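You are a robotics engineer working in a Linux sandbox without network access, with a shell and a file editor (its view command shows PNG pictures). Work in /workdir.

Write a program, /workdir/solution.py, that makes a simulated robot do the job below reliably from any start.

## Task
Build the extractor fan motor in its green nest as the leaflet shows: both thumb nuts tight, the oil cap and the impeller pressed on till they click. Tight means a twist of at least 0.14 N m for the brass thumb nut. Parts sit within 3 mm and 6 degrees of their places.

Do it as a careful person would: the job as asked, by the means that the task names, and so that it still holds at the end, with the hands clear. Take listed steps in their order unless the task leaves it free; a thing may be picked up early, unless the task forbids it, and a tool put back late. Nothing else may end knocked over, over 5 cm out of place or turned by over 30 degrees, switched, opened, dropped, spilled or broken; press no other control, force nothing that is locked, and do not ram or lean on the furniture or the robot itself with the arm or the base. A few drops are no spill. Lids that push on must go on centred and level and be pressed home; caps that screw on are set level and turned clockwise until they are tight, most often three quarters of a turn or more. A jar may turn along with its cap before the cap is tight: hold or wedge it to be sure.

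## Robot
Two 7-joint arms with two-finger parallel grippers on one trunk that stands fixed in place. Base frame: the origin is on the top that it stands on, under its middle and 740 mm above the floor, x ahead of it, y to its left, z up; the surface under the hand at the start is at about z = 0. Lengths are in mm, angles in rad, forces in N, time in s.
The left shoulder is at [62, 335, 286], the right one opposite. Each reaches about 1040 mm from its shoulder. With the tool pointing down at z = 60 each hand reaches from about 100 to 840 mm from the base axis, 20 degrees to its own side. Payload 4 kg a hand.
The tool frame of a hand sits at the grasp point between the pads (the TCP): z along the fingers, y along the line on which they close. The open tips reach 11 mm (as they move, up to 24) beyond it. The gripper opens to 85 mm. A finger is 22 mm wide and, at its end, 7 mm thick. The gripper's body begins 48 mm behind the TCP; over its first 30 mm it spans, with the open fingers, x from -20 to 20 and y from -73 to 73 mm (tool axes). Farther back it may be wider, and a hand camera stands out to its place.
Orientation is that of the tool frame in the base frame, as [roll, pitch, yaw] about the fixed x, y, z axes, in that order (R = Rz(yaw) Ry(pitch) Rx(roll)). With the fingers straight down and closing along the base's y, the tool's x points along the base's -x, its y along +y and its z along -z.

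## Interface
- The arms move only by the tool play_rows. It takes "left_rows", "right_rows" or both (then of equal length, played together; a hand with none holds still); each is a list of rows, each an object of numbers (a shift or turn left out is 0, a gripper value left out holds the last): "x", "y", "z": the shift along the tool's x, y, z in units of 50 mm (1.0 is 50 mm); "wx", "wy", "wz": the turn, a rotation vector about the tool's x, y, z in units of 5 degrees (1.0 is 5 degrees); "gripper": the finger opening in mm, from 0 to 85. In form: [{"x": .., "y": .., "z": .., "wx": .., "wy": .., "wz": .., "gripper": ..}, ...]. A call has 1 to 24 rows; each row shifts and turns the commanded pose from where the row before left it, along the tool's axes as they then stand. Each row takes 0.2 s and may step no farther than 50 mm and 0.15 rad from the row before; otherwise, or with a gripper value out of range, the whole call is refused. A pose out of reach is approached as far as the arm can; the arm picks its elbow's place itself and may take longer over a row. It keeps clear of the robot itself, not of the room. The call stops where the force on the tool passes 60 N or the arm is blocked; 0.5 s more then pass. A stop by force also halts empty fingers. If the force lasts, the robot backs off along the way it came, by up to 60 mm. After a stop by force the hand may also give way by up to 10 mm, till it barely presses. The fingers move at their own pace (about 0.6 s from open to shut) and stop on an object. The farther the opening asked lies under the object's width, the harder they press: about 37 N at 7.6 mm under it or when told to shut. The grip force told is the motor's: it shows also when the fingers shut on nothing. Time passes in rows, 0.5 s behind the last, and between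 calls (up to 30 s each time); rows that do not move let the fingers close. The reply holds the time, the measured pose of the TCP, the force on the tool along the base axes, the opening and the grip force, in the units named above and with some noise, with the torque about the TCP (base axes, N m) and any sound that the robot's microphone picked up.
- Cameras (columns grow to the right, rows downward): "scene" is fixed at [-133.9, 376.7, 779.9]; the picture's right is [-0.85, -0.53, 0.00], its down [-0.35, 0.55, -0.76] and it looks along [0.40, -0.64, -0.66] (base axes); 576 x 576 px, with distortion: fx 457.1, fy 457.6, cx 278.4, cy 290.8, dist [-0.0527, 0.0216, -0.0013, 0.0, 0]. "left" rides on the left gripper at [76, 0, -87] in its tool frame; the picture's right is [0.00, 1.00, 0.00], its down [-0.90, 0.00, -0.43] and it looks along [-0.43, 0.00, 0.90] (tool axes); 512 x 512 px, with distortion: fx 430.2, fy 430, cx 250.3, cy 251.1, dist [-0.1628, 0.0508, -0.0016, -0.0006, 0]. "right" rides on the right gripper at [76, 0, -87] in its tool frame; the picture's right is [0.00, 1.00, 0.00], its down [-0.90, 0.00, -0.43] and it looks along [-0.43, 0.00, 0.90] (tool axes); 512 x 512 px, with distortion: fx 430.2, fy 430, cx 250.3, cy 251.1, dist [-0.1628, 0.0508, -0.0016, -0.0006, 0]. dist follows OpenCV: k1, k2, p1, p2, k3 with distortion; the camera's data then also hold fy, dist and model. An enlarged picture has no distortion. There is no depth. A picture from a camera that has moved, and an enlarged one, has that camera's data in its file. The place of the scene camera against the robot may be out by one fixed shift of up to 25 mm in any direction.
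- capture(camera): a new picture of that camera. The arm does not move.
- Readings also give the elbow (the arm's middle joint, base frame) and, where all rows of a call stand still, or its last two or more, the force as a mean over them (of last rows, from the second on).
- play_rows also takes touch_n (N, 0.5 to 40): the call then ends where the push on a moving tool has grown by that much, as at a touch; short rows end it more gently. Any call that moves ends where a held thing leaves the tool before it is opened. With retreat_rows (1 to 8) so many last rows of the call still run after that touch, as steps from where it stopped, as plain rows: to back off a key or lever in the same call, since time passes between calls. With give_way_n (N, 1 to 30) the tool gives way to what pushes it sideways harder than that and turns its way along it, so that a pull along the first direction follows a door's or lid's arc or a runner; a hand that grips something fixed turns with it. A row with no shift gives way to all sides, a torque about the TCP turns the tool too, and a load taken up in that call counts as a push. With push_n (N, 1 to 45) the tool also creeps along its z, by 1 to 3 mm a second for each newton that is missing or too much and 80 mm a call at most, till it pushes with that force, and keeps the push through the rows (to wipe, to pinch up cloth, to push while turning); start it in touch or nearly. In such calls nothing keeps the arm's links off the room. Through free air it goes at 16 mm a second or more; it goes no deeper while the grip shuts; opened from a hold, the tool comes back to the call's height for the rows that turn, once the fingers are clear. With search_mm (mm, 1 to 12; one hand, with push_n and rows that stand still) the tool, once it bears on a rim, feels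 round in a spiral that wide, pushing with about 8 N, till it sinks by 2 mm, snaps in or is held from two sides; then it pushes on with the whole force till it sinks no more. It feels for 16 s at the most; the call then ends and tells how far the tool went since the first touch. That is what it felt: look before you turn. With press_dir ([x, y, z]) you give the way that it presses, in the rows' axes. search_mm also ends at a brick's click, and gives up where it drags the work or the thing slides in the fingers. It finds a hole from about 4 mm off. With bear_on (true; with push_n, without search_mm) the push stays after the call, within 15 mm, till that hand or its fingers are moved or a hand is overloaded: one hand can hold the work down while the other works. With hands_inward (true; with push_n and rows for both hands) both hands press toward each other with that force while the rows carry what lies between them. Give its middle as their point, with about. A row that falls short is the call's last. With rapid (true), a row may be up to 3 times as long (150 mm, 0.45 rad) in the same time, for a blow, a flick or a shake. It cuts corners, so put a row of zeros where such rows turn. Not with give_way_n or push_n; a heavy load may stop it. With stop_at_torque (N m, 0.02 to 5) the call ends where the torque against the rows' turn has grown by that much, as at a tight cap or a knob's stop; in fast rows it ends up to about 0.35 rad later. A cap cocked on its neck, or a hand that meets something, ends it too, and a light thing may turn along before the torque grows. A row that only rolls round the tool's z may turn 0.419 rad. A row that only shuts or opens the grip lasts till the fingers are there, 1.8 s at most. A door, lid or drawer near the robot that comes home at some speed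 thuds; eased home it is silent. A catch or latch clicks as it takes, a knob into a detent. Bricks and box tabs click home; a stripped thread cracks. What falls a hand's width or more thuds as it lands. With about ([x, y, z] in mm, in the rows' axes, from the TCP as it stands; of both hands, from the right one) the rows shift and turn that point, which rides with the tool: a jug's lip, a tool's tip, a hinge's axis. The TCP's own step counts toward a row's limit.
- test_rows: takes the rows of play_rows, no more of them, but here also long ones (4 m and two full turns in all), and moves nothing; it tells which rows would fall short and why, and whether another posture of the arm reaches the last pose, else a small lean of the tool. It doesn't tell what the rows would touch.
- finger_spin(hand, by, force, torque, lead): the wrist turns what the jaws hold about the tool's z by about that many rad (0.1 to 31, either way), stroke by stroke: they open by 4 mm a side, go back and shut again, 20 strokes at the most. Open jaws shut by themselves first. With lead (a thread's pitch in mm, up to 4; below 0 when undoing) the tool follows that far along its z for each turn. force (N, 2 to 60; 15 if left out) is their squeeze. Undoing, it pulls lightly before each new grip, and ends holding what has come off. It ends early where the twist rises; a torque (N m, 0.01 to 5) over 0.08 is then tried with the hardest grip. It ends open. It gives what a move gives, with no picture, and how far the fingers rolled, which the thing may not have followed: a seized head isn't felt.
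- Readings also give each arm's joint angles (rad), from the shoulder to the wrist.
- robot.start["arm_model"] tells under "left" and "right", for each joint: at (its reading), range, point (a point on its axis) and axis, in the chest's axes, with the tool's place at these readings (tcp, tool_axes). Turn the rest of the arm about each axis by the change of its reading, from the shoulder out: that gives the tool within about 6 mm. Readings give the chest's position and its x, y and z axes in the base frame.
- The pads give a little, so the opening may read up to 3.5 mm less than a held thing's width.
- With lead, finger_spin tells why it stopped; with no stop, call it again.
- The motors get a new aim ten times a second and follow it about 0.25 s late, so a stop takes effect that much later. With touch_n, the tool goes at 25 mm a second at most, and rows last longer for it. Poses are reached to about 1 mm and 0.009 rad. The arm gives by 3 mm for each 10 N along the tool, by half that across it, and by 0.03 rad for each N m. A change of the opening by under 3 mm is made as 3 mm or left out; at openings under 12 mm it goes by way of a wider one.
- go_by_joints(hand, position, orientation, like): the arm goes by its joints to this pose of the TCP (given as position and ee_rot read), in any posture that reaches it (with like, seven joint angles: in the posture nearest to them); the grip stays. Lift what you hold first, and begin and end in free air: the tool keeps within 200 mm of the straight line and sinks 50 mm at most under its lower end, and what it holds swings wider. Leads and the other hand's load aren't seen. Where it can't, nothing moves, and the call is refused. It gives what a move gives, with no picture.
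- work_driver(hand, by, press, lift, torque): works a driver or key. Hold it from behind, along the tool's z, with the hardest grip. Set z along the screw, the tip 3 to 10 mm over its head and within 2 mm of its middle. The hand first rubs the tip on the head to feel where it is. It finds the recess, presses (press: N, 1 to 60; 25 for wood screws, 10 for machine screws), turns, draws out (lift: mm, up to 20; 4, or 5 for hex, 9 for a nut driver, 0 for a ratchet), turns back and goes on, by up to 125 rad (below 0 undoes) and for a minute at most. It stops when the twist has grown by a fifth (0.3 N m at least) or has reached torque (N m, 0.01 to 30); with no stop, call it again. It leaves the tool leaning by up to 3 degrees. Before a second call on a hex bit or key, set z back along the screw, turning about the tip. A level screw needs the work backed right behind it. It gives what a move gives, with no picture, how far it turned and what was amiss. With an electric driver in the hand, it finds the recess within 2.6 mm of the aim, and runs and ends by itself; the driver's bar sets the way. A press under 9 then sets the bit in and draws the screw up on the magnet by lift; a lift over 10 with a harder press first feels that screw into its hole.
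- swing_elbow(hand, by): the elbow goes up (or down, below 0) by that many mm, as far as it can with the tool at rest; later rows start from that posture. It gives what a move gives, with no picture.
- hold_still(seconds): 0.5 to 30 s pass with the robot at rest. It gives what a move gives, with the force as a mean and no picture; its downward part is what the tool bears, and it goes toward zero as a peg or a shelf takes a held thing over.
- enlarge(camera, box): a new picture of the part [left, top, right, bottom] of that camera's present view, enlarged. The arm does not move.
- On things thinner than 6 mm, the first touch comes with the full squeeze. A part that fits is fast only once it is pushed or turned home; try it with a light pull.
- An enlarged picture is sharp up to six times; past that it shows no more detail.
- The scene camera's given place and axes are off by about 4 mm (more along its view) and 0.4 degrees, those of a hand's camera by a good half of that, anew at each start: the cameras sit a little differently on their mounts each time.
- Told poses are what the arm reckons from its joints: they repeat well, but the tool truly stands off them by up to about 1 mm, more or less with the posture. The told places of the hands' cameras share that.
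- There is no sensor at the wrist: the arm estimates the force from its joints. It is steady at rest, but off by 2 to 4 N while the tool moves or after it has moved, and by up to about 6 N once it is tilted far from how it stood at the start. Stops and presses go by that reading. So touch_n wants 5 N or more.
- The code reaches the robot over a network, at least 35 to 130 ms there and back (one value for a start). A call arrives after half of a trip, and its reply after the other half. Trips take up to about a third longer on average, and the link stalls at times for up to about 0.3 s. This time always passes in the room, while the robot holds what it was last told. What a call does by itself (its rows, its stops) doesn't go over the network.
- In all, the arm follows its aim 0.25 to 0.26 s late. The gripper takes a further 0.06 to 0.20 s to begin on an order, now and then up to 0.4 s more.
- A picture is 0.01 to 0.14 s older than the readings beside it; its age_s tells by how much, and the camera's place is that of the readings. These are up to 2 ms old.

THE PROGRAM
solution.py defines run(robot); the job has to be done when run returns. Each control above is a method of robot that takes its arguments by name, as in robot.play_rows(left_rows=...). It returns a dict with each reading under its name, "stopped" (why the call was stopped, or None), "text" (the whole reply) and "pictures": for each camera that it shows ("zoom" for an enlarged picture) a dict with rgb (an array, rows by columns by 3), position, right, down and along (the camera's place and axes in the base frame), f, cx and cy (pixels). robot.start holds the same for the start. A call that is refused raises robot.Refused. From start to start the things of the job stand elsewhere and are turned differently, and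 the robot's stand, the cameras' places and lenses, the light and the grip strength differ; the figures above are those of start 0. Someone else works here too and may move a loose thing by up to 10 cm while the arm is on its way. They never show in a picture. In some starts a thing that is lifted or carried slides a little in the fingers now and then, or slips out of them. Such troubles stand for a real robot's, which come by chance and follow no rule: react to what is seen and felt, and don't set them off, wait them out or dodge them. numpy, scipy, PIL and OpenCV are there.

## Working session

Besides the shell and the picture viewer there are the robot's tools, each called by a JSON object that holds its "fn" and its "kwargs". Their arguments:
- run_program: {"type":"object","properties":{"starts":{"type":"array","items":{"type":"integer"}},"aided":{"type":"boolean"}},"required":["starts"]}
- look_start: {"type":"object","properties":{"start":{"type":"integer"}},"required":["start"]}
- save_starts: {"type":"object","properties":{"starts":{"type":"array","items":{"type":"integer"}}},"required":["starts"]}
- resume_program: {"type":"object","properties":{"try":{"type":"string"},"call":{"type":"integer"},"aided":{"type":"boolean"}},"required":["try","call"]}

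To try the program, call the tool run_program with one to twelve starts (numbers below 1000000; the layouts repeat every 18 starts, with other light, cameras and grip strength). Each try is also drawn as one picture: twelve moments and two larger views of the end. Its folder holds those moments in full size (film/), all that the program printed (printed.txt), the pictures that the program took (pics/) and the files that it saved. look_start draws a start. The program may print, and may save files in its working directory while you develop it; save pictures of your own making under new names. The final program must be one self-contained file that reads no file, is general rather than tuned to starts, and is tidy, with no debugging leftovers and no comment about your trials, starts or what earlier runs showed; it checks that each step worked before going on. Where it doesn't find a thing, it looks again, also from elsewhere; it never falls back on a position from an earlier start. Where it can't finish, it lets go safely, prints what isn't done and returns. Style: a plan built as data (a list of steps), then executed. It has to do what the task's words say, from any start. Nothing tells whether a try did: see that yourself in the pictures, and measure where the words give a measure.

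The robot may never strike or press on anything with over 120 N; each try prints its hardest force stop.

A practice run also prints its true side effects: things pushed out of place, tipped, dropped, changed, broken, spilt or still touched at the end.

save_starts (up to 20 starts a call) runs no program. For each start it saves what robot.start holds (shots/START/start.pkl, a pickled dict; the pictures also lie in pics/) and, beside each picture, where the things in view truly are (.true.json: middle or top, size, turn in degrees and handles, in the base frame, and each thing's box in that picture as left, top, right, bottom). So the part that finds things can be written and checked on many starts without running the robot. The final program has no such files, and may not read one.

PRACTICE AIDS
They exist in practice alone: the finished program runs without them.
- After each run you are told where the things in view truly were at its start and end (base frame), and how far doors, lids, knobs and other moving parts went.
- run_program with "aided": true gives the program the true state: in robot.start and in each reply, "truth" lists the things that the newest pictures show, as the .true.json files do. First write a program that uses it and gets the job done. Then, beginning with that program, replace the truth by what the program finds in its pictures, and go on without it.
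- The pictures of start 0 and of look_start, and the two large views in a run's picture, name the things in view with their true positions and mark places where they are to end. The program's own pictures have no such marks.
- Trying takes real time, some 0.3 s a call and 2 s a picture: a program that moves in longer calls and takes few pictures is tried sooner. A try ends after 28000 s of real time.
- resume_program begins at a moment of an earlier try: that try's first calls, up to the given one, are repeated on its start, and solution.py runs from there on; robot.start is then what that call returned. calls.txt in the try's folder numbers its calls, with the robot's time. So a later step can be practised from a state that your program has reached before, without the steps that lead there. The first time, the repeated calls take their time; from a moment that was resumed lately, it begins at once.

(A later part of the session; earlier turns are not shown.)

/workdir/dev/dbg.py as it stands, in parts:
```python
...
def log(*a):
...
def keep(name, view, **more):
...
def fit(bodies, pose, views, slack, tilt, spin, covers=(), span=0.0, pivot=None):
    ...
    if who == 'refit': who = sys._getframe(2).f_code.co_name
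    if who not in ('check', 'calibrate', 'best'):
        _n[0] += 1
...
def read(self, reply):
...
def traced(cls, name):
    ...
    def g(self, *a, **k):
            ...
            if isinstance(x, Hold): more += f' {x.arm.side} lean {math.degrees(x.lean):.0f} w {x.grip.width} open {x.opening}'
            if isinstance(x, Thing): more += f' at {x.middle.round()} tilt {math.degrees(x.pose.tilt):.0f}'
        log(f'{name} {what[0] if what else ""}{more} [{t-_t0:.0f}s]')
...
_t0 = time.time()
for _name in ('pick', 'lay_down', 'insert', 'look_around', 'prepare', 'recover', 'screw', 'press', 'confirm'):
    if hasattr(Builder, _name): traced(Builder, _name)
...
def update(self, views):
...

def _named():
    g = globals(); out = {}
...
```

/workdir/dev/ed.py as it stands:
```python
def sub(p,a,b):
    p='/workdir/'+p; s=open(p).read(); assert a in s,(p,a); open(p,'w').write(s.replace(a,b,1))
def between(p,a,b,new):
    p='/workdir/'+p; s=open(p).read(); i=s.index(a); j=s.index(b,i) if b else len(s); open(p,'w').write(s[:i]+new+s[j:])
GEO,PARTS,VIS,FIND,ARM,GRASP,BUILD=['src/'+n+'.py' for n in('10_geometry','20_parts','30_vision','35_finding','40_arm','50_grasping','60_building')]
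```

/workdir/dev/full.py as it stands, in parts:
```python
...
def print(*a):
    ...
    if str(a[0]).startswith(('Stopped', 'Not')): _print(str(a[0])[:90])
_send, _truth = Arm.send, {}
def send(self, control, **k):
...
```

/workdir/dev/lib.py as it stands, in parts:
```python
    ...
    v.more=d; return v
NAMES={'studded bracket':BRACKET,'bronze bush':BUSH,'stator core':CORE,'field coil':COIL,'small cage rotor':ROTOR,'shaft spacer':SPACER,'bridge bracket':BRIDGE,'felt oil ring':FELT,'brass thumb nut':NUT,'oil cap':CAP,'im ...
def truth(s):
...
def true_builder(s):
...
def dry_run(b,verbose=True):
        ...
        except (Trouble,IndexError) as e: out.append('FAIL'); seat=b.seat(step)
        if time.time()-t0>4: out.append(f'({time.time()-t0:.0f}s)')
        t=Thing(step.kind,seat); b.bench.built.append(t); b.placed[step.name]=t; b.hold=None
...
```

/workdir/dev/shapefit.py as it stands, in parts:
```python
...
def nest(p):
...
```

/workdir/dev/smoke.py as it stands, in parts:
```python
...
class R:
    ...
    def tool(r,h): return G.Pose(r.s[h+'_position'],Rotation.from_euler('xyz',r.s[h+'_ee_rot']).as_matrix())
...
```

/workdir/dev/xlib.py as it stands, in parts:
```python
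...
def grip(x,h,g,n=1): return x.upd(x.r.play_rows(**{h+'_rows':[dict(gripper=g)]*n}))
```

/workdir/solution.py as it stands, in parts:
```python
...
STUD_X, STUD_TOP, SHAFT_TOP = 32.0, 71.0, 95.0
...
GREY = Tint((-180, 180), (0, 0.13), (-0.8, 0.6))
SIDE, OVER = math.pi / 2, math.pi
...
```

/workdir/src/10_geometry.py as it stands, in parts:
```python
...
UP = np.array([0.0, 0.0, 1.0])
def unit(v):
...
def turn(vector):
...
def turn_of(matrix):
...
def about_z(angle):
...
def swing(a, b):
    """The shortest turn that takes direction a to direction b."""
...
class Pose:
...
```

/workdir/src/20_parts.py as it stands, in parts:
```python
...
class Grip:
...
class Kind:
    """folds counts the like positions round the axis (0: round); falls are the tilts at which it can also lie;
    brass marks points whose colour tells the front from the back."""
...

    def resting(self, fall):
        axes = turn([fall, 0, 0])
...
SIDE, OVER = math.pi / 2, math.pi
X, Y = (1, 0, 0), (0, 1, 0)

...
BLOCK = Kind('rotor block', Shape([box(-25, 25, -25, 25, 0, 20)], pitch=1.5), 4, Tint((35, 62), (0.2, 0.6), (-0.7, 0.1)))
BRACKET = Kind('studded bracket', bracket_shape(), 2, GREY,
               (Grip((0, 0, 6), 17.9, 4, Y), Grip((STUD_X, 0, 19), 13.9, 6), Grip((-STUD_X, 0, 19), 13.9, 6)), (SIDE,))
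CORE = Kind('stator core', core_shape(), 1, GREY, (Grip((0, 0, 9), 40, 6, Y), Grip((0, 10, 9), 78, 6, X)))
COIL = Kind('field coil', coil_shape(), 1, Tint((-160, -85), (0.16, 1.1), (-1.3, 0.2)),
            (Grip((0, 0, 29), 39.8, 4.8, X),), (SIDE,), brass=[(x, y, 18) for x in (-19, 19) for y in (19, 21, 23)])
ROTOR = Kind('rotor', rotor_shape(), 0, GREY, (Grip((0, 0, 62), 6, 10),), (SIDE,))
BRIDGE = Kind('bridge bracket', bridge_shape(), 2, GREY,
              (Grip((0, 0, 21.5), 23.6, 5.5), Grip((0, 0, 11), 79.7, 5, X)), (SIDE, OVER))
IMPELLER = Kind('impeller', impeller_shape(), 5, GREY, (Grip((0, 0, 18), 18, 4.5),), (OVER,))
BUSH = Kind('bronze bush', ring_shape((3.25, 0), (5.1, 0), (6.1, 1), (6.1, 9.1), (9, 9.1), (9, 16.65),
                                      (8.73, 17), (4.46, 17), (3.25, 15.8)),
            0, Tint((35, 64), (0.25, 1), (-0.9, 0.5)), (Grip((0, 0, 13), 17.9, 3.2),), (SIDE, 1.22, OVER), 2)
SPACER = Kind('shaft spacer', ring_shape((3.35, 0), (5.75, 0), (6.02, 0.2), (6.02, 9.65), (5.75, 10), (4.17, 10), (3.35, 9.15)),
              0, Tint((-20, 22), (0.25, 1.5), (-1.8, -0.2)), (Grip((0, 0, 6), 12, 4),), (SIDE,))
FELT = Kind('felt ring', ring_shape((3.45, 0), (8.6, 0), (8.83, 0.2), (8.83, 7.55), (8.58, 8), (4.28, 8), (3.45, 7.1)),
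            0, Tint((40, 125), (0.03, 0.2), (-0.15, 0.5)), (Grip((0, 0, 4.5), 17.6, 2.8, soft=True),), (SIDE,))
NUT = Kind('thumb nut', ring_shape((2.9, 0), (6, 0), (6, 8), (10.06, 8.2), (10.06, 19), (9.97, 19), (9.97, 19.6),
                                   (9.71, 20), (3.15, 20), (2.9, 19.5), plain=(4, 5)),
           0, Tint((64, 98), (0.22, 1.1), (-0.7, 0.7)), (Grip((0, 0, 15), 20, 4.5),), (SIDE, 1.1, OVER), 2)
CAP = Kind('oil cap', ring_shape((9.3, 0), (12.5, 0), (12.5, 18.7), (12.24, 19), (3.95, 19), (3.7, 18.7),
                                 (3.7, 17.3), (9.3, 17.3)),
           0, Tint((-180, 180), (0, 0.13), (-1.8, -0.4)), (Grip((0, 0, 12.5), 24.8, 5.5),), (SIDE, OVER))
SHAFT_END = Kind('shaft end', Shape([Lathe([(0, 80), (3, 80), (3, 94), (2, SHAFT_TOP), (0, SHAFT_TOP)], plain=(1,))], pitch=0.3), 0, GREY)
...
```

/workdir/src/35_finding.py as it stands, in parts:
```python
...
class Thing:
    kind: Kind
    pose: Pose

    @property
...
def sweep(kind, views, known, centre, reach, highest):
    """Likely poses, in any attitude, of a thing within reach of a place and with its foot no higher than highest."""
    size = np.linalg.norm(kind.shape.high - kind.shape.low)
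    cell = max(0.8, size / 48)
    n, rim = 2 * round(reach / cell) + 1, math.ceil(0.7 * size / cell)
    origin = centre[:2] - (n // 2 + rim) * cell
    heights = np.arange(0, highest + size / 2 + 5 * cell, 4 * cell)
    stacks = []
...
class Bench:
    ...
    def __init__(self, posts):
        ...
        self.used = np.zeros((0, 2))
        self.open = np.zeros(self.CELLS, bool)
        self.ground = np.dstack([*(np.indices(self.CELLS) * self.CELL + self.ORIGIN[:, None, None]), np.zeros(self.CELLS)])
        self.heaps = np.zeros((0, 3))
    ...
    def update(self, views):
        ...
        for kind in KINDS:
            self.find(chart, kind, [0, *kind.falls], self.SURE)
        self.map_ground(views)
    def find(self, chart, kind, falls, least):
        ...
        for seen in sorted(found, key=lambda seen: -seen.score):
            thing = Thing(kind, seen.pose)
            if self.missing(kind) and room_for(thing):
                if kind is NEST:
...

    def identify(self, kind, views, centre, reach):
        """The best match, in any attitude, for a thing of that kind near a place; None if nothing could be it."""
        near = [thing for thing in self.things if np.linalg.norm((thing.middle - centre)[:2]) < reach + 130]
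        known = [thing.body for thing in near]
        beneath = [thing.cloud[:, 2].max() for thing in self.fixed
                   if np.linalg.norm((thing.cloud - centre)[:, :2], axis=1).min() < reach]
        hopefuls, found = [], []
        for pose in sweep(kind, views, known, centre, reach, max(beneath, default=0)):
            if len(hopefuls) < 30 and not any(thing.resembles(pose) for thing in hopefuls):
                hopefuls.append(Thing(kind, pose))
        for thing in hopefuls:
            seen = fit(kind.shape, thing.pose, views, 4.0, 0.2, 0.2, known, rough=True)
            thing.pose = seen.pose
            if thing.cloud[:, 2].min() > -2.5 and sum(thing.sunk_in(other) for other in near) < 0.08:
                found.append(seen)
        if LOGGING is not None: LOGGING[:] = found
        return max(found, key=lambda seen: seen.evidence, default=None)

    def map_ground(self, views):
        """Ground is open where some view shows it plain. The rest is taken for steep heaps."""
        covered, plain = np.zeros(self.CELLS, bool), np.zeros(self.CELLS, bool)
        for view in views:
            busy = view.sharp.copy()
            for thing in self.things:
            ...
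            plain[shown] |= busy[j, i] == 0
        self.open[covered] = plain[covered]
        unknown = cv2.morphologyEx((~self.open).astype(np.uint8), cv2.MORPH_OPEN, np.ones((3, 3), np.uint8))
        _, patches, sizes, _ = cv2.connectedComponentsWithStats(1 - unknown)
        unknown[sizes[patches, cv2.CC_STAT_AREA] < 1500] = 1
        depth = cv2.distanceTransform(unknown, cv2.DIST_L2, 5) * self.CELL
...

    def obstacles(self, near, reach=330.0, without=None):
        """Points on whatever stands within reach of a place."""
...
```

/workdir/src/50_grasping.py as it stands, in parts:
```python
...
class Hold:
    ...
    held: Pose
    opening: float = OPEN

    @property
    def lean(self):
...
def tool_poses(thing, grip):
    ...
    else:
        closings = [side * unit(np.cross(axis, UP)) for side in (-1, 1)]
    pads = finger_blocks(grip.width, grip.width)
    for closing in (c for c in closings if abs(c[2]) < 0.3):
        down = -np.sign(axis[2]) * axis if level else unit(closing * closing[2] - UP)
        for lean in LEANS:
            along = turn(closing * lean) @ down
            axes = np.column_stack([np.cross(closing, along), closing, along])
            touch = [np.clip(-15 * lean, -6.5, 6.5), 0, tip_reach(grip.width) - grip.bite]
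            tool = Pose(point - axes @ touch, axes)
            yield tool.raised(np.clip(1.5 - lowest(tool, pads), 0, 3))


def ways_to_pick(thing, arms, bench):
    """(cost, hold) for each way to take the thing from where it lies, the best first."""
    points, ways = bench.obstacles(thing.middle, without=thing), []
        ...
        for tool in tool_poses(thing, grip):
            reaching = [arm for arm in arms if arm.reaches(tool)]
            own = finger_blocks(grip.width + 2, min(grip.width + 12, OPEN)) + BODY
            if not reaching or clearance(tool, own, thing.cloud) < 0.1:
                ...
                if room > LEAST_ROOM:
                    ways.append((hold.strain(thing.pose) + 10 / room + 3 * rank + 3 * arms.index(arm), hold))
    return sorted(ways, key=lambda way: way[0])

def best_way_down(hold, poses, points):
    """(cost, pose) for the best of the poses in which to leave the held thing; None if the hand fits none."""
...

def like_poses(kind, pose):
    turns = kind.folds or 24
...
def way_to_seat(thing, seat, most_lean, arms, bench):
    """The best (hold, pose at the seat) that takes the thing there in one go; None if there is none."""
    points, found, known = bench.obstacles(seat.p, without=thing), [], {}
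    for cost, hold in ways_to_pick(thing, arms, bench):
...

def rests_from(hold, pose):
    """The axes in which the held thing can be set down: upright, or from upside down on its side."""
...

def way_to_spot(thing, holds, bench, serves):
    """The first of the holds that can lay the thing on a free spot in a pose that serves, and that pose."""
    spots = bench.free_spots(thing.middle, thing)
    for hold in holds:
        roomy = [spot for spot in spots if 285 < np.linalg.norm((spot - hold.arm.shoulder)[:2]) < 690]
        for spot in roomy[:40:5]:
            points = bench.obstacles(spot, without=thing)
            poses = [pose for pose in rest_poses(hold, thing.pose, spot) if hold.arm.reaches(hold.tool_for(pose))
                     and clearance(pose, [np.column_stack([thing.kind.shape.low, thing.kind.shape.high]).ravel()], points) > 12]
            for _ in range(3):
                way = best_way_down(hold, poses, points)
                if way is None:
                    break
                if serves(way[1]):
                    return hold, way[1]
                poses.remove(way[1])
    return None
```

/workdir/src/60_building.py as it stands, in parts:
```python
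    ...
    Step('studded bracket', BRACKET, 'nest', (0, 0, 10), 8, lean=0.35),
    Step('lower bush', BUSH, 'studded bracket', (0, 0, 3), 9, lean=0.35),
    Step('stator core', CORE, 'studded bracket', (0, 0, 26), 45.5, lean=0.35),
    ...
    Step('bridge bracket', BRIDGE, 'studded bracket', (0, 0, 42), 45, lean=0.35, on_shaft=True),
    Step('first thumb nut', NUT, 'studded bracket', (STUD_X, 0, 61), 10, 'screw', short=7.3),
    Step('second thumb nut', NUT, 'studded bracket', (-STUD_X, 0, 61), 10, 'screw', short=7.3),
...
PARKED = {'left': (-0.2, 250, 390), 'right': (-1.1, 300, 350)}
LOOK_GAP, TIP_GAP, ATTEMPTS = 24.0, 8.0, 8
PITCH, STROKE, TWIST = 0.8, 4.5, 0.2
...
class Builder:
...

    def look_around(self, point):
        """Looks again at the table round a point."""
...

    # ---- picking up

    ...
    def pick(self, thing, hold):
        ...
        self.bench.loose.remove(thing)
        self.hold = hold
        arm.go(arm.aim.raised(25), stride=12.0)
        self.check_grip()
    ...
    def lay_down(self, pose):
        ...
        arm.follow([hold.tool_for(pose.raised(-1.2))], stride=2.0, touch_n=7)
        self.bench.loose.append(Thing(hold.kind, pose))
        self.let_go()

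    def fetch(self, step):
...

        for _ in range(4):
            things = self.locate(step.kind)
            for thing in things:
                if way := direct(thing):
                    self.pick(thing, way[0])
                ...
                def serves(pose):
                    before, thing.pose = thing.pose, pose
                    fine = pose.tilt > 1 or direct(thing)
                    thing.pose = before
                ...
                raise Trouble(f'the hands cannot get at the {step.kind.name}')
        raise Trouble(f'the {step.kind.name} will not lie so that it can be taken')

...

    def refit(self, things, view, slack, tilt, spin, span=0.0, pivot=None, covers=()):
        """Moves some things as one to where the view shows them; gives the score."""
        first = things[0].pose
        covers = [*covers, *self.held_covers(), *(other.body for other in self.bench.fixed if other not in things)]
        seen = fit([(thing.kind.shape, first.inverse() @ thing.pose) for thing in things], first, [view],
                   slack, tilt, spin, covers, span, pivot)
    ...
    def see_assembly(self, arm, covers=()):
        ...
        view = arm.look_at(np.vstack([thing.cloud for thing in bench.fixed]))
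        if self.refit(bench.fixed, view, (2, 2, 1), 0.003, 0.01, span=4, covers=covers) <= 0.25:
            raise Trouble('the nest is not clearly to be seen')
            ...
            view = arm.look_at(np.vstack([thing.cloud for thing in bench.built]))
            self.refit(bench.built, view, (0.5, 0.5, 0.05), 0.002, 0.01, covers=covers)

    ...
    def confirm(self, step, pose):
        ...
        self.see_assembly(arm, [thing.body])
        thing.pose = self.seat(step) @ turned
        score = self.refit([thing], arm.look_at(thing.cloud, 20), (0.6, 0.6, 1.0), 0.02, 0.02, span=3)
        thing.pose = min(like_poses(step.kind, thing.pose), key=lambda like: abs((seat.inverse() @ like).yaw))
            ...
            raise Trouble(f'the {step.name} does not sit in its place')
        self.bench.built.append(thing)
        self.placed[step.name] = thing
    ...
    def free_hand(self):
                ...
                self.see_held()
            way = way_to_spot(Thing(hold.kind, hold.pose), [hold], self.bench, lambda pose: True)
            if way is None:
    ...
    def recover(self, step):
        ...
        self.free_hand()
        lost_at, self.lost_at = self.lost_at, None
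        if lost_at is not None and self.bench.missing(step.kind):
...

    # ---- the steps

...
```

View /workdir/tmp/m.png

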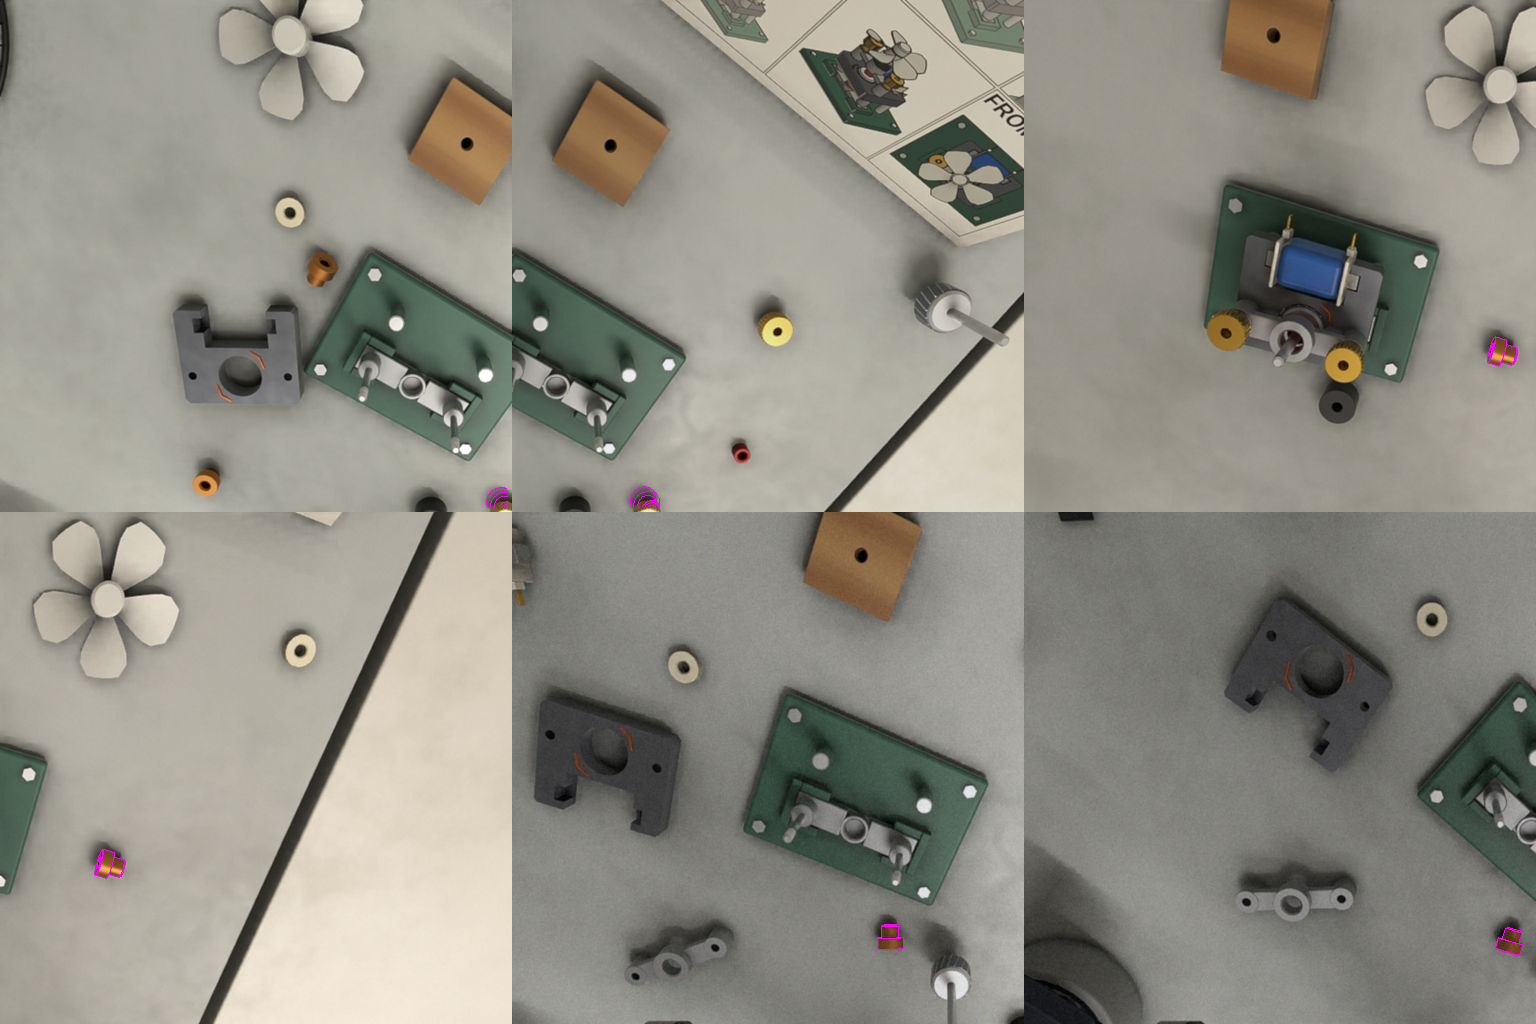

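```bash
cd /workdir && cat > dev/x.py <<'EOF'
from ed import *
# ---- parts
between(PARTS,'''    """folds counts the like''','    def resting','''    """folds counts the like positions round the axis (0: round); rests are the tilts at which it can lie by itself;
    brass marks points whose colour tells the front from the back."""
    name: str
    shape: Shape
    folds: int
    tint: Tint
    grips: tuple = ()
    rests: tuple = (0,)
    count: int = 1
    brass: list = None

    @property
    def size(self):
        return np.linalg.norm(self.shape.high - self.shape.low)

''')
between(PARTS,"BRACKET = Kind(","BUSH = Kind(","""BRACKET = Kind('studded bracket', bracket_shape(), 2, GREY,
               (Grip((0, 0, 6), 17.9, 4, Y), Grip((STUD_X, 0, 19), 13.9, 6), Grip((-STUD_X, 0, 19), 13.9, 6),
                Grip((0, 0, 5), 79.8, 3.5, X)), (0, SIDE))
CORE = Kind('stator core', core_shape(), 1, GREY,
            (Grip((0, 0, 9), 40, 6, Y), Grip((0, 10, 9), 78, 6, X), Grip((0, 5, 8), 16, 8, Z)))
COIL = Kind('field coil', coil_shape(), 1, Tint((-160, -85), (0.16, 1.1), (-1.3, 0.2)),
            (Grip((0, 0, 29), 40.1, 4.8, X), Grip((0, 0, 17), 52.5, 5, X), Grip((0, 0, 20), 23.6, 8, Y), Grip((0, 0, 17), 30, 6, Z)),
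            (0, SIDE), brass=[(x, y, 18) for x in (-18.5, 18.5) for y in (19, 21, 23)])
ROTOR = Kind('rotor', rotor_shape(), 0, GREY, (Grip((0, 0, 62), 6, 10), Grip((0, 0, 28), 28, 6)), (SIDE,))
BRIDGE = Kind('bridge bracket', bridge_shape(), 2, GREY,
              (Grip((0, 0, 21.5), 23.6, 5.5), Grip((0, 0, 11), 79.7, 5, X), Grip((0, 0, 20.5), 13, 4, Z)), (0, SIDE, OVER))
IMPELLER = Kind('impeller', impeller_shape(), 5, GREY, (Grip((0, 0, 18), 18, 4.5),), (0, OVER))
""")
sub(PARTS,"X, Y = (1, 0, 0), (0, 1, 0)","X, Y, Z = (1, 0, 0), (0, 1, 0), (0, 0, 1)")
sub(PARTS,"(Grip((0, 0, 13), 17.9, 3.2),), (SIDE, 1.22, OVER), 2)","\n            (Grip((0, 0, 13), 17.9, 3.2), Grip((0, 0, 5), 12.2, 3), Grip((0, 0, 8.5), 17, 5, Z)), (0, SIDE, 1.22, OVER), 2)")
sub(PARTS,"(Grip((0, 0, 6), 12, 4),), (SIDE,))","\n              (Grip((0, 0, 6), 12, 4), Grip((0, 0, 5), 10, 4, Z)), (0, SIDE))")
sub(PARTS,"(Grip((0, 0, 4.5), 17.6, 2.8, soft=True),), (SIDE,))","\n            (Grip((0, 0, 4.5), 17.6, 2.8, soft=True), Grip((0, 0, 4), 8, 5, Z, soft=True)), (0, SIDE))")
sub(PARTS,"(Grip((0, 0, 15), 20, 4.5),), (SIDE, 1.1, OVER), 2)","\n           (Grip((0, 0, 15), 20, 4.5), Grip((0, 0, 4), 12, 3), Grip((0, 0, 10), 20, 5, Z)), (0, SIDE, OVER), 2)")
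sub(PARTS,"(Grip((0, 0, 12.5), 24.8, 5.5),), (SIDE, OVER))","\n           (Grip((0, 0, 12.5), 24.8, 5.5), Grip((0, 0, 9.5), 19, 6, Z)), (0, SIDE, OVER))")
s=open('/workdir/'+PARTS).read().replace(', \n',',\n'); open('/workdir/'+PARTS,'w').write(s)
# ---- finding
sub(FIND,'''    kind: Kind
    pose: Pose
''','''    """A doubtful thing needs a closer look before it is taken."""
    kind: Kind
    pose: Pose
    doubtful: bool = False
''')
sub(FIND,"    size = np.linalg.norm(kind.shape.high - kind.shape.low)\n    cell = max(0.8, size / 48)","    cell = max(0.8, kind.size / 48)")
sub(FIND,"0.7 * size / cell","0.7 * kind.size / cell"); sub(FIND,"highest + size / 2 +","highest + kind.size / 2 +")
sub(FIND,"self.find(chart, kind, [0, *kind.falls], self.SURE)","self.find(chart, kind, sorted({0, *kind.rests}), self.SURE)")
sub(FIND,"            thing = Thing(kind, seen.pose)\n","            thing = Thing(kind, seen.pose, doubtful=self.first_open is not None or seen.pose.tilt > 0.1)\n")
sub(FIND,"        self.open = np.zeros(self.CELLS, bool)\n","        self.open, self.first_open = np.zeros(self.CELLS, bool), None\n")
sub(FIND,"        self.open[covered] = plain[covered]\n","""        self.open[covered] = plain[covered]
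        if self.first_open is None:
            self.first_open = self.open.copy()
""")
sub(FIND,'''    def obstacles(self, near''','''    def changes(self, near):
        """The places where something unknown has come to stand on open ground, the nearest first."""
        _, _, sizes, middles = cv2.connectedComponentsWithStats((self.first_open & ~self.open).astype(np.uint8))
        places = [np.append(middle[::-1] * self.CELL + self.ORIGIN, 0) for middle, size in zip(middles[1:], sizes[1:])
                  if min(size[cv2.CC_STAT_WIDTH], size[cv2.CC_STAT_HEIGHT]) > 1]
        return sorted(places, key=lambda place: np.linalg.norm(place - near))

    def obstacles(self, near''')
between(FIND,"    def identify(","    def map_ground",'''    def identify(self, kind, views, centre, reach):
        """Takes in the thing of that kind that the views show near a place, in any attitude; tells if there is one."""
        near = [thing for thing in self.things if np.linalg.norm((thing.middle - centre)[:2]) < reach + 130]
        known = [thing.body for thing in near]
        beneath = [thing.cloud[:, 2].max() for thing in self.fixed
                   if np.linalg.norm((thing.cloud - centre)[:, :2], axis=1).min() < reach]
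        hopefuls, found = [], []
        for pose in sweep(kind, views, known, centre, reach, max(beneath, default=0)):
            if len(hopefuls) < 30 and not any(thing.resembles(pose) for thing in hopefuls):
                hopefuls.append(Thing(kind, pose))
        for thing in hopefuls:
            seen = fit(kind.shape, thing.pose, views, 4.0, 0.2, 0.2, known, rough=True)
            thing.pose = seen.pose
            if thing.cloud[:, 2].min() > -2.5 and sum(thing.sunk_in(other) for other in near) < 0.08:
                found.append(seen)
        LOGGING[:] = found
        seen = max(found, key=lambda seen: seen.evidence, default=None)
        if seen is None or seen.score < self.SURE:
            return False
        self.loose.append(Thing(kind, seen.pose))
        return True

''')
# ---- grasping
between(GRASP,"def rests_from","def way_to_spot",'''def rest_poses(hold, fall, spot):
    """Poses, turned every way, in which to let the thing go over a spot so that it rests at that tilt."""
    kind, (_, closing, along) = hold.kind, hold.held.R
    aside = (0, -np.sign(along[1]), 0) if kind.folds else unit(along * (-1, -1, 0))
    up = unit(math.cos(fall) * UP + math.sin(fall) * np.array(aside))
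    if abs(up @ closing) > 0.3 or up @ along > -0.5:
        return
    pads = finger_blocks(hold.grip.width, hold.grip.width + 4)
    for k in range(16):
        axes = about_z(k * math.pi / 8) @ swing(up, UP)
        pose = Pose([*(spot - axes @ kind.shape.middle)[:2], -(kind.shape.cloud @ axes[2]).min()], axes)
        yield pose.raised(np.clip(1.5 - lowest(hold.tool_for(pose), pads), 0, 10))


''')
between(GRASP,"def way_to_spot",None,'''def way_to_spot(thing, holds, bench, serves):
    """One of the holds and a pose that serves, in which it lays the thing on a free spot, as upright as may be."""
    spots, shape = bench.free_spots(thing.middle, thing), thing.kind.shape
    for fall, hold in itertools.product(thing.kind.rests, holds):
        roomy = [spot for spot in spots if 285 < np.linalg.norm((spot - hold.arm.shoulder)[:2]) < 690]
        for spot in roomy[:40:5]:
            poses = [pose for pose in rest_poses(hold, fall, spot) if hold.arm.reaches(hold.tool_for(pose))]
            points = bench.obstacles(spot, without=thing) if poses else None
            poses = [pose for pose in poses if clearance(pose, [np.column_stack([shape.low, shape.high]).ravel()], points) > 12]
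            for _ in range(3):
                way = best_way_down(hold, poses, points)
                if way is None:
                    break
                if serves(way[1]):
                    return hold, way[1]
                poses.remove(way[1])
    return None
''')
sub(GRASP,"    for closing in (c for c in closings if abs(c[2]) < 0.3):\n        down = -np.sign(axis[2]) * axis if level else unit(closing * closing[2] - UP)","    for closing in (c for c in closings if abs(c[2]) < 0.6):\n        down = -np.sign(axis[2]) * axis if level else unit(closing * closing[2] - UP)")
sub(GRASP,"""        closings = [side * unit(np.cross(axis, UP)) for side in (-1, 1)]""","""        closings = [turn(axis * roll) @ unit(np.cross(axis, UP)) * side for side in (-1, 1) for roll in (0, -0.3, 0.3)]""")
# ---- builder
between(BUILD,"    def look_around(","    # ---- picking up",'''    def lookouts_round(self, point, *offsets):
        """An arm and its lookouts at some (sideways, outward) offsets from a point, with the camera turned alike."""
        arm = min(self.arms, key=lambda arm: max(520, np.linalg.norm(point - arm.shoulder * (1, 1, 0))))
        x, y, _ = point - arm.shoulder
        bearing, lookouts = math.atan2(y, x), []
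        for sideways, outward in offsets:
            distance = np.clip(math.hypot(x, y) + outward, 225, 500)
            aside = np.clip(arm.outward * (bearing + sideways / distance), -1.25, 1.5) * arm.outward
            lookouts.append((aside, distance, 390 if distance < 300 else 345, 0, 0, bearing - aside))
        return arm, lookouts

    def inspect(self, kind, point):
        """Looks closely, from three sides, for a thing of that kind near a point; tells whether it is found."""
        arm, lookouts = self.lookouts_round(point, (-110, -40), (0, 90), (110, -40))
        corners = point + np.array(list(itertools.product((-1, 1), (-1, 1), (0, 0.5)))) * (NEAR + kind.size / 4)
        views = []
        for lookout in lookouts:
            self.travel(arm, arm.tool_at(*lookout), OPEN)
            views.append(arm.look_at(corners, 0))
        if self.bench.nest.views_of(views, 0.4):
            self.refit(self.bench.fixed, views, (2, 2, 1), 0.003, 0.01, span=4)
        return self.bench.identify(kind, views, point, NEAR)

    def settle_doubts(self, kind):
        for thing in [thing for thing in self.bench.loose if thing.kind is kind and thing.doubtful]:
            self.bench.loose.remove(thing)
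            self.inspect(kind, thing.middle)

    def search(self, kind, near):
        """Looks for a missing thing: round where it was last, over the whole table, and then closely, place by place."""
        bench, tried = self.bench, []

        def found_at(places):
            self.settle_doubts(kind)
            for place in places:
                if bench.missing(kind) and all(np.abs(place - other)[:2].max() > 0.6 * NEAR for other in tried):
                    tried.append(place)
                    self.inspect(kind, place)
            return not bench.missing(kind)

        bench.update(self.look_from(*self.lookouts_round(near, (-60, 45), (60, 45))))
        if found_at(bench.changes(near)[:3] + [near * (1, 1, 0)]):
            return
        bench.update(self.look_from(self.arms[0], LOOKOUTS))
        grid = [bench.nest.pose(1.7 * NEAR * np.array([i + 0.5, j, 0])) for i in range(-4, 4) for j in range(-3, 3)]
        found_at(bench.changes(near)[:6] + sorted(grid, key=lambda place: np.linalg.norm(place - near))[:14])

    def locate(self, kind):
        """The loose things of a kind, the one nearest to the nest first; they are looked for if none is known."""
        def known():
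            return [thing for thing in self.bench.loose if thing.kind is kind]

        last = [thing.middle for thing in known()] + [self.bench.nest.middle]
        self.settle_doubts(kind)
        if not known():
            self.search(kind, last[0])
        if not known():
            raise Trouble(f'no {kind.name} is to be seen')
        return sorted(known(), key=lambda thing: np.linalg.norm(thing.middle - self.bench.nest.middle))

''')
sub(BUILD,"LOOK_GAP, TIP_GAP, ATTEMPTS = 24.0, 8.0, 8","LOOK_GAP, TIP_GAP, NEAR, ATTEMPTS = 24.0, 8.0, 45.0, 8")
sub(BUILD,"    def refit(self, things, view,","    def refit(self, things, views,")
sub(BUILD,"to where the view shows them","to where the views show them")
sub(BUILD,"for thing in things], first, [view],","for thing in things], first, views,")
sub(BUILD,"self.refit(bench.fixed, view, (2","self.refit(bench.fixed, [view], (2")
sub(BUILD,"self.refit(bench.built, view,","self.refit(bench.built, [view],")
sub(BUILD,"self.bench.loose.append(Thing(hold.kind, pose))\n","self.bench.loose.append(Thing(hold.kind, pose, doubtful=max(hold.tilt_at_pick, pose.tilt) > 0.3))\n")
sub(BUILD,"        self.hold = hold\n","        self.hold, hold.tilt_at_pick = hold, thing.pose.tilt\n")
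sub(GRASP,"    opening: float = OPEN\n","    opening: float = OPEN\n    tilt_at_pick: float = 0.0\n")
sub(BUILD,"fine = pose.tilt > 1 or direct(thing)","fine = pose.tilt > 1 and 0 in thing.kind.rests or direct(thing)")
sub(BUILD,"        for _ in range(4):\n            things = self.locate","        for _ in range(5):\n            things = self.locate")
between(BUILD,"        thing.pose = self.seat(step) @ turned\n        score","        self.bench.built.append(thing)",'''        nominal = thing.pose = self.seat(step) @ turned
        views = [arm.look_at(thing.cloud, 20)]
        score = self.refit([thing], views, (0.6, 0.6, 1.0), 0.02, 0.02, span=3)
        off = min((self.seat(step).inverse() @ like for like in like_poses(step.kind, thing.pose)), key=lambda off: abs(off.yaw))
        log('   confirm', step.name, round(score, 2), off.p, np.degrees(turn_of(off.R)))
        if score < 0.4 or np.linalg.norm(off.p) > 2.5 or off.tilt > 0.08 or step.kind.folds and abs(off.yaw) > 0.09:
            raise Trouble(f'the {step.name} does not sit in its place')
        thing.pose = self.seat(step) @ standing(*off.p[:2], 0, off.yaw)
        self.refit([thing], views, (0.5, 0.5, 0.02), 0.001, 0.01)
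''')
sub(BUILD,"        nominal = thing.pose =","        thing.pose =")
between(BUILD,"        lost_at, self.lost_at = self.lost_at, None","    # ---- the steps",'''        near, self.lost_at = self.seat(step).p if self.lost_at is None else self.lost_at, None
        if self.bench.missing(step.kind) and np.linalg.norm((near - self.seat(step).p)[:2]) < 25:
            if pose := self.find_in_place(step):
                if pose.p[2] - self.seat(step).p[2] < step.short:
                    return pose
                self.bench.loose.append(Thing(step.kind, pose))
        if self.bench.missing(step.kind):
            self.search(step.kind, near)
        return None

''')
sub('dev/dbg.py',"'look_around', ","'search', 'inspect', ")
sub('dev/dbg.py',"if who not in ('check', 'calibrate', 'best'):","if who not in ('check', 'calibrate', 'best', 'identify'):")
sub('dev/dbg.py',"            if isinstance(x, Thing):","            if isinstance(x, np.ndarray): more += f' {x.round()}'\n            if isinstance(x, Thing):")
sub('dev/dbg.py',"def _named():",'''_identify, _i = Bench.identify, [0]
def identify(self, kind, views, centre, reach):
    _i[0] += 1; t = time.time()
    true = [(x['centre'], x['tilt'], x['yaw']) for x in _truth.get('now', []) if kind.name.split()[-1] in x['name'] and 'block' not in x['name'] and np.linalg.norm((x['centre'] - centre)[:2]) < 110]
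    for k, v in enumerate(views): keep(f'id{_i[0]:02d}_{k}', v, kind=kind.name, centre=centre, true=true, things=[(x.kind.name, x.pose.p, x.pose.R, x in self.fixed) for x in self.things])
    r = _identify(self, kind, views, centre, reach)
    top = sorted(LOGGING, key=lambda s: -s.evidence)[:2]
    log(f'  id{_i[0]:02d} {r}', [(s.pose(kind.shape.middle).round().tolist(), round(math.degrees(s.pose.tilt)), round(s.score, 2)) for s in top], 'true', true, f'{time.time()-t:.0f}s')
    return r
Bench.identify = identify
_truth = {}
def _named():''')
sub('dev/full.py',"_send, _truth = Arm.send, {}","_send = Arm.send")
EOF
cd dev && python3 x.py && grep -n "falls" ../src/*.py; cat > t27.py <<'EOF'
"""planner dry run with one part lying in every rest pose"""
from lib import *
rng=np.random.default_rng(int(sys.argv[2]) if len(sys.argv)>2 else 0)
for name,falls in (('studded bracket',[1.68,-1.68]),('lower bush',[SIDE,1.22,OVER]),('field coil',[SIDE,-1.9]),('rotor',[SIDE,1.75]),('spacer',[SIDE]),('bridge bracket',[SIDE,1.4,OVER]),('first thumb nut',[SIDE,OVER]),('felt ring',[SIDE]),('oil cap',[SIDE,OVER])):
  for fall in falls:
    out=[]
    for rep in range(2):
        b=true_builder(int(sys.argv[1])); B=b.bench
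        for step in PLAN:
            t=[t for t in B.loose if t.kind is step.kind][0]
            if step.name==name: break
            B.loose.remove(t); t.pose=b.seat(step); B.built.append(t); b.placed[step.name]=t
        others=[o for o in B.loose if o.kind is t.kind and o is not t]; B.loose.remove(t)
        while True:
            t.pose=standing(*(B.nest.middle[:2]+rng.uniform(-150,150,2)),0,rng.uniform(0,6.3))@t.kind.resting(fall); pts=B.obstacles(t.middle)
            if np.linalg.norm(pts[:,None,:2]-t.cloud[None,::7,:2],axis=2).min()>3: break
        B.loose.append(t); s=[]
        def pick(thing,hold): B.loose.remove(thing); b.hold=hold; s.append(f'{hold.arm.side[0]}{math.degrees(hold.lean):.0f}g{hold.kind.grips.index(hold.grip)}')
        def lay_down(pose): B.loose.append(Thing(b.hold.kind,pose)); s.append(f'>{math.degrees(pose.tilt):.0f}^{B.loose[-1].cloud[:,2].min():.0f} '); b.hold=None
        b.pick,b.lay_down=pick,lay_down; b.locate=lambda kind:[x for x in B.loose if x.kind is kind and x not in others]; t0=time.time()
        try: b.fetch(step)
        except Trouble as e: s.append('FAIL')
        out.append(''.join(s)+f' ({time.time()-t0:.0f}s)')
    print(name,round(math.degrees(fall)),' | '.join(out),flush=True)
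EOF
OMP_NUM_THREADS=1 timeout 550 python3 t27.py 3
```

```text
../src/35_finding.py:244:    def find(self, chart, kind, falls, least):
../src/35_finding.py:251:        for fall in falls if self.missing(kind) else ():
studded bracket 96 r96g3>90^0 r108g1>90^0 r108g1>90^0 r108g1>90^0 r108g1>90^0 FAIL (1s) | r96g3>90^0 r108g1>90^0 r108g1>90^0 r108g1>90^0 r108g1>90^0 FAIL (3s)
studded bracket -96 r96g3>90^0 r108g1>90^0 r108g1>90^0 r108g1>90^0 r108g1>90^0 FAIL (2s) | FAIL (1s)
lower bush 90 r90g0>90^0 r90g0>90^0 r90g0>90^0 r90g0>90^0 r90g0>90^0 FAIL (2s) | r90g2>90^0 r55g0>0^5 r0g0 (6s)
lower bush 70 r60g0>0^2 r0g0 (5s) | FAIL (1s)
lower bush 180 r145g0>90^9 r90g0>90^0 r90g0>90^0 r90g0>90^0 r90g0>90^0 FAIL (5s) | r145g0>90^9 r55g0>0^5 r0g0 (9s)
field coil 90 r55g1>0^2 r0g0 (1s) | r80g1>90^0 r80g1>90^0 r80g1>90^0 r80g1>90^0 r80g1>90^0 FAIL (3s)
field coil -109 r109g1>90^0 r55g1>0^2 r0g0 (1s) | r109g1>90^0 r55g1>0^2 r0g0 (2s)
rotor 90 r55g0 (1s) | r35g0 (1s)
rotor 100 r119g1>90^0 r55g0 (4s) | r55g0 (0s)
spacer 90 FAIL (1s) | r90g0>90^0 r90g0>90^0 r90g0>90^0 r90g0>90^0 r90g0>90^0 FAIL (4s)
bridge bracket 90 r90g1>90^0 l55g1>0^8 r0g0 (3s) | r55g1>0^8 r0g0 (1s)
bridge bracket 80 r54g1>0^8 r0g0 (1s) | l54g1>0^8 r0g0 (3s)
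bridge bracket 180 r180g0>180^0 r145g1>90^7 r90g1>90^0 r90g1>90^0 r90g1>90^0 FAIL (3s) | r145g1>90^7 r90g1>90^0 l55g1>0^8 r0g0 (4s)
first thumb nut 90 r90g0>90^0 r90g0>90^0 r90g0>90^0 r90g0>90^0 r90g0>90^0 FAIL (4s) | r90g2>90^0 r90g0>90^0 r90g0>90^0 r90g0>90^0 r90g0>90^0 FAIL (4s)
first thumb nut 180 r145g0>90^8 r90g0>90^0 l55g0>0^3 r0g0 (10s) | r145g0>90^8 r55g0>0^3 r0g0 (6s)
felt ring 90 r35g0>0^9 r0g0 (4s) | l35g0>0^9 l0g0 (3s)
oil cap 90 r55g0>0^6 r0g0 (5s) | r55g0>0^6 r0g0 (4s)
oil cap 180 r145g0>90^6 r55g0>0^6 r0g0 (4s) | r145g0>90^7 r90g0>90^0 r90g0>90^0 r90g0>90^0 r90g0>90^0 FAIL (5s)
```

```bash
cd /workdir && cat > dev/x.py <<'EOF'
from ed import *
between(GRASP,"def best_way_down","def like_poses",'''def ways_down(hold, poses, points):
    """(cost, pose) for those of the poses in which the hand can leave the held thing, the best first."""
    rooms = ((hold.room(pose, points, hold.grip.width + 4), pose) for pose in poses)
    return sorted(((hold.strain(pose) + 8 / room, pose) for room, pose in rooms if room > LEAST_ROOM), key=lambda way: way[0])


''')
between(GRASP,"    points, found, known = bench","def rest_poses",'''    points, found, tried = bench.obstacles(seat.p, without=thing), [], set()
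    for cost, hold in ways_to_pick(thing, arms, bench, most_lean):
        if hold.likeness not in tried and cost < min((way[0] for way in found), default=math.inf):
            tried.add(hold.likeness)
            found += [(cost + more, hold, pose) for more, pose in ways_down(hold, like_poses(thing.kind, seat), points)]
    return min(found, key=lambda way: way[0])[1:] if found else None


''')
sub(GRASP,'''def ways_to_pick(thing, arms, bench):
    """(cost, hold) for each way to take the thing from where it lies, the best first."""''','''def ways_to_pick(thing, arms, bench, most_lean=math.pi):
    """(cost, hold) for each way to take the thing from where it lies, the best first."""''')
sub(GRASP,'''            reaching = [arm for arm in arms if arm.reaches(tool)]
''','''            if -tool.R[:, 2] @ thing.pose.R[:, 2] < math.cos(most_lean) - 1e-3:
                continue
            reaching = [arm for arm in arms if arm.reaches(tool)]
''')
sub(GRASP,'''    @property
    def pose(self):
        return self.arm.tool @ self.held
''','''    @property
    def likeness(self):
        """The same for holds that differ only in how a round thing is turned."""
        return self.arm, self.grip, *self.held.R[:, 2].round(2), self.kind.folds and round(self.held.yaw, 2)

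    @property
    def pose(self):
        return self.arm.tool @ self.held
''')
between(GRASP,"def way_to_spot",None,'''def ways_to_lay(thing, holds, bench, rests):
    """(hold, pose) for ways to lay the thing on a free spot in one of those rests: a few for each unlike hold."""
    spots, shape = bench.free_spots(thing.middle, thing), thing.kind.shape
    holds = {hold.likeness: hold for hold in holds[::-1]}.values()
    for fall, hold in itertools.product(rests, list(holds)[::-1]):
        roomy = [spot for spot in spots if 285 < np.linalg.norm((spot - hold.arm.shoulder)[:2]) < 690]
        ways = []
        for rank, spot in enumerate(roomy[:48:6]):
            poses = [pose for pose in rest_poses(hold, fall, spot) if hold.arm.reaches(hold.tool_for(pose))]
            if poses and len(ways) < 16:
                points = bench.obstacles(spot, without=thing)
                poses = [pose for pose in poses if clearance(pose, [np.column_stack([shape.low, shape.high]).ravel()], points) > 12]
                ways += [(cost + 0.3 * rank, pose) for cost, pose in ways_down(hold, poses, points)]
        for _, pose in sorted(ways, key=lambda way: way[0])[:12]:
            yield hold, pose


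def way_round(thing, direct, moves, arms, bench):
    """(hold, pose) for the first of so many moves over the table, after which the thing has a direct way."""
    holds, before = [hold for _, hold in ways_to_pick(thing, arms, bench)], thing.pose
    rests = thing.kind.rests[:1] if moves == 1 else [fall for fall in thing.kind.rests if fall <= before.tilt + 0.5]
    for fall in rests:
        for hold, pose in list(itertools.islice(ways_to_lay(thing, holds, bench, [fall]), 36 // moves)):
            thing.pose = pose
            serves = direct(thing) if moves == 1 else way_round(thing, direct, moves - 1, arms, bench)
            thing.pose = before
            if serves:
                return hold, pose
    return None
''')
between(BUILD,"            for thing in things:\n                def serves","        raise Trouble(f'the {step.kind.name} will not lie",'''            ways = ((thing, way_round(thing, direct, moves, self.arms, self.bench)) for moves in (1, 2, 3) for thing in things)
            thing, (hold, pose) = next((way for way in ways if way[1]), (None, (None, None)))
            if thing is None:
                raise Trouble(f'the hands cannot get at the {step.kind.name}')
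            self.pick(thing, hold)
            self.lay_down(pose)
''')
sub(BUILD,"way = way_to_spot(Thing(hold.kind, hold.pose), [hold], self.bench, lambda pose: True)","way = next(ways_to_lay(Thing(hold.kind, hold.pose), [hold], self.bench, hold.kind.rests), None)")
sub(FIND,"for fall in falls if self.missing(kind)","for fall in falls if self.missing(kind)")
EOF
cd dev && python3 x.py && OMP_NUM_THREADS=1 timeout 570 python3 t27.py 3
```

```text
studded bracket 96 r96g3>90^0 l35g3>0^10 r0g0 (5s) | r96g3>90^0 r35g3>0^10 r0g0 (6s)
studded bracket -96 r96g3>90^0 r35g3>0^10 r0g0 (6s) | FAIL (1s)
lower bush 90 r100g0>90^0 l55g0>0^5 r0g0 (4s) | r108g0>90^0 r55g0>0^5 r0g0 (6s)
lower bush 70 r60g0>0^2 r0g0 (3s) | FAIL (1s)
lower bush 180 r145g0>90^9 r55g0>0^5 r0g0 (8s) | r145g0>90^9 r55g0>0^5 r0g0 (8s)
field coil 90 r55g1>0^2 r0g0 (1s) | r80g1>90^0 l55g1>0^2 l0g0 (3s)
field coil -109 r109g1>90^0 r55g1>0^2 r0g0 (2s) | r109g1>90^0 r55g1>0^2 r0g0 (3s)
rotor 90 r55g0 (0s) | r35g0 (1s)
rotor 100 r119g1>90^0 r55g0 (3s) | r55g0 (0s)
spacer 90 FAIL (2s) | r90g0>90^0 l35g0>0^9 r0g0 (4s)
bridge bracket 90 r90g1>90^0 l55g1>0^8 r0g0 (3s) | r55g1>0^8 r0g0 (1s)
bridge bracket 80 r54g1>0^8 r0g0 (1s) | l54g1>0^8 r0g0 (2s)
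bridge bracket 180 r180g0>180^0 r145g1>90^7 r55g1>0^8 r0g0 (16s) | r145g1>90^7 r55g1>0^8 r0g0 (4s)
first thumb nut 90 r90g0>90^0 l55g0>0^3 r0g0 (4s) | r90g2>90^0 r35g0>0^0 r0g0 (4s)
first thumb nut 180 r145g0>90^8 r55g0>0^3 r0g0 (8s) | r125g0>90^5 r55g0>0^3 r0g0 (8s)
felt ring 90 r35g0>0^9 r0g0 (1s) | l35g0>0^9 l0g0 (1s)
oil cap 90 r55g0>0^6 r0g0 (2s) | r55g0>0^6 r0g0 (1s)
oil cap 180 r145g0>90^6 r55g0>0^6 r0g0 (5s) | r145g0>90^7 r55g0>0^6 r0g0 (6s)
```

```bash
cd /workdir && cat > dev/x.py <<'EOF'
from ed import *
between(GRASP,"        for lean in LEANS:\n","def ways_to_pick",'''        for lean in LEANS:
            along = turn(closing * lean) @ down
            axes = np.column_stack([np.cross(closing, along), closing, along])
            for aside in [np.clip(-15 * lean, -6.5, 6.5)] + [0] * (abs(lean) > 0.5 and not level):
                tool = Pose(point - axes @ [aside, 0, tip_reach(grip.width) - grip.bite], axes)
                yield tool.raised(np.clip(1.5 - lowest(tool, pads), 0, 3))


''')
sub(GRASP,"        return self.arm, self.grip, *self.held.R[:, 2].round(2), self.kind.folds and round(self.held.yaw, 2)","        turned = self.held.R if self.kind.folds else self.held.R[:, 2]\n        return self.arm, self.grip, round(self.held.p[0]), *turned.round(2).ravel()")
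sub(GRASP,"""                    ways.append((hold.strain(thing.pose) + 10 / room + 3 * rank + 3 * arms.index(arm), hold))""","""                    off_middle = abs(hold.held(grip.point)[0])
                    ways.append((hold.strain(thing.pose) + 10 / room + off_middle / 5 + 3 * rank + 3 * arms.index(arm), hold))""")
sub('dev/t27.py',"s.append('FAIL')","s.append(f'FAIL {t.middle.round()} gap {np.linalg.norm(pts[:,None,:2]-t.cloud[None,::7,:2],axis=2).min():.0f} picks {len(ways_to_pick(t,b.arms,B))}')")
EOF
cd dev && python3 x.py && OMP_NUM_THREADS=1 timeout 570 python3 t27.py 3 | cut -c1-150
```

```text
Traceback (most recent call last):
  File "/workdir/dev/t27.py", line 21, in <module>
    try: b.fetch(step)
         ~~~~~~~^^^^^^
  File "/workdir/src/60_building.py", line 256, in fetch
    if way := direct(thing):
              ~~~~~~^^^^^^^
  File "/workdir/src/60_building.py", line 251, in direct
    return way_to_seat(thing, self.seat(step), step.lean, self.arms, self.bench)
  File "/workdir/src/50_grasping.py", line 146, in way_to_seat
    for cost, hold in ways_to_pick(thing, arms, bench, most_lean):
                      ~~~~~~~~~~~~^^^^^^^^^^^^^^^^^^^^^^^^^^^^^^^
  File "/workdir/src/50_grasping.py", line 112, in ways_to_pick
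    for tool in tool_poses(thing, grip):
                ~~~~~~~~~~^^^^^^^^^^^^^
  File "/workdir/src/50_grasping.py", line 103, in tool_poses
    for aside in [np.clip(-15 * lean, -6.5, 6.5)] + [0] * (abs(lean) > 0.5 and not level):
                                                    ~~~~^~~~~~~~~~~~~~~~~~~~~~~~~~~~~~~~~
TypeError: can't multiply sequence by non-int of type 'numpy.bool'
```

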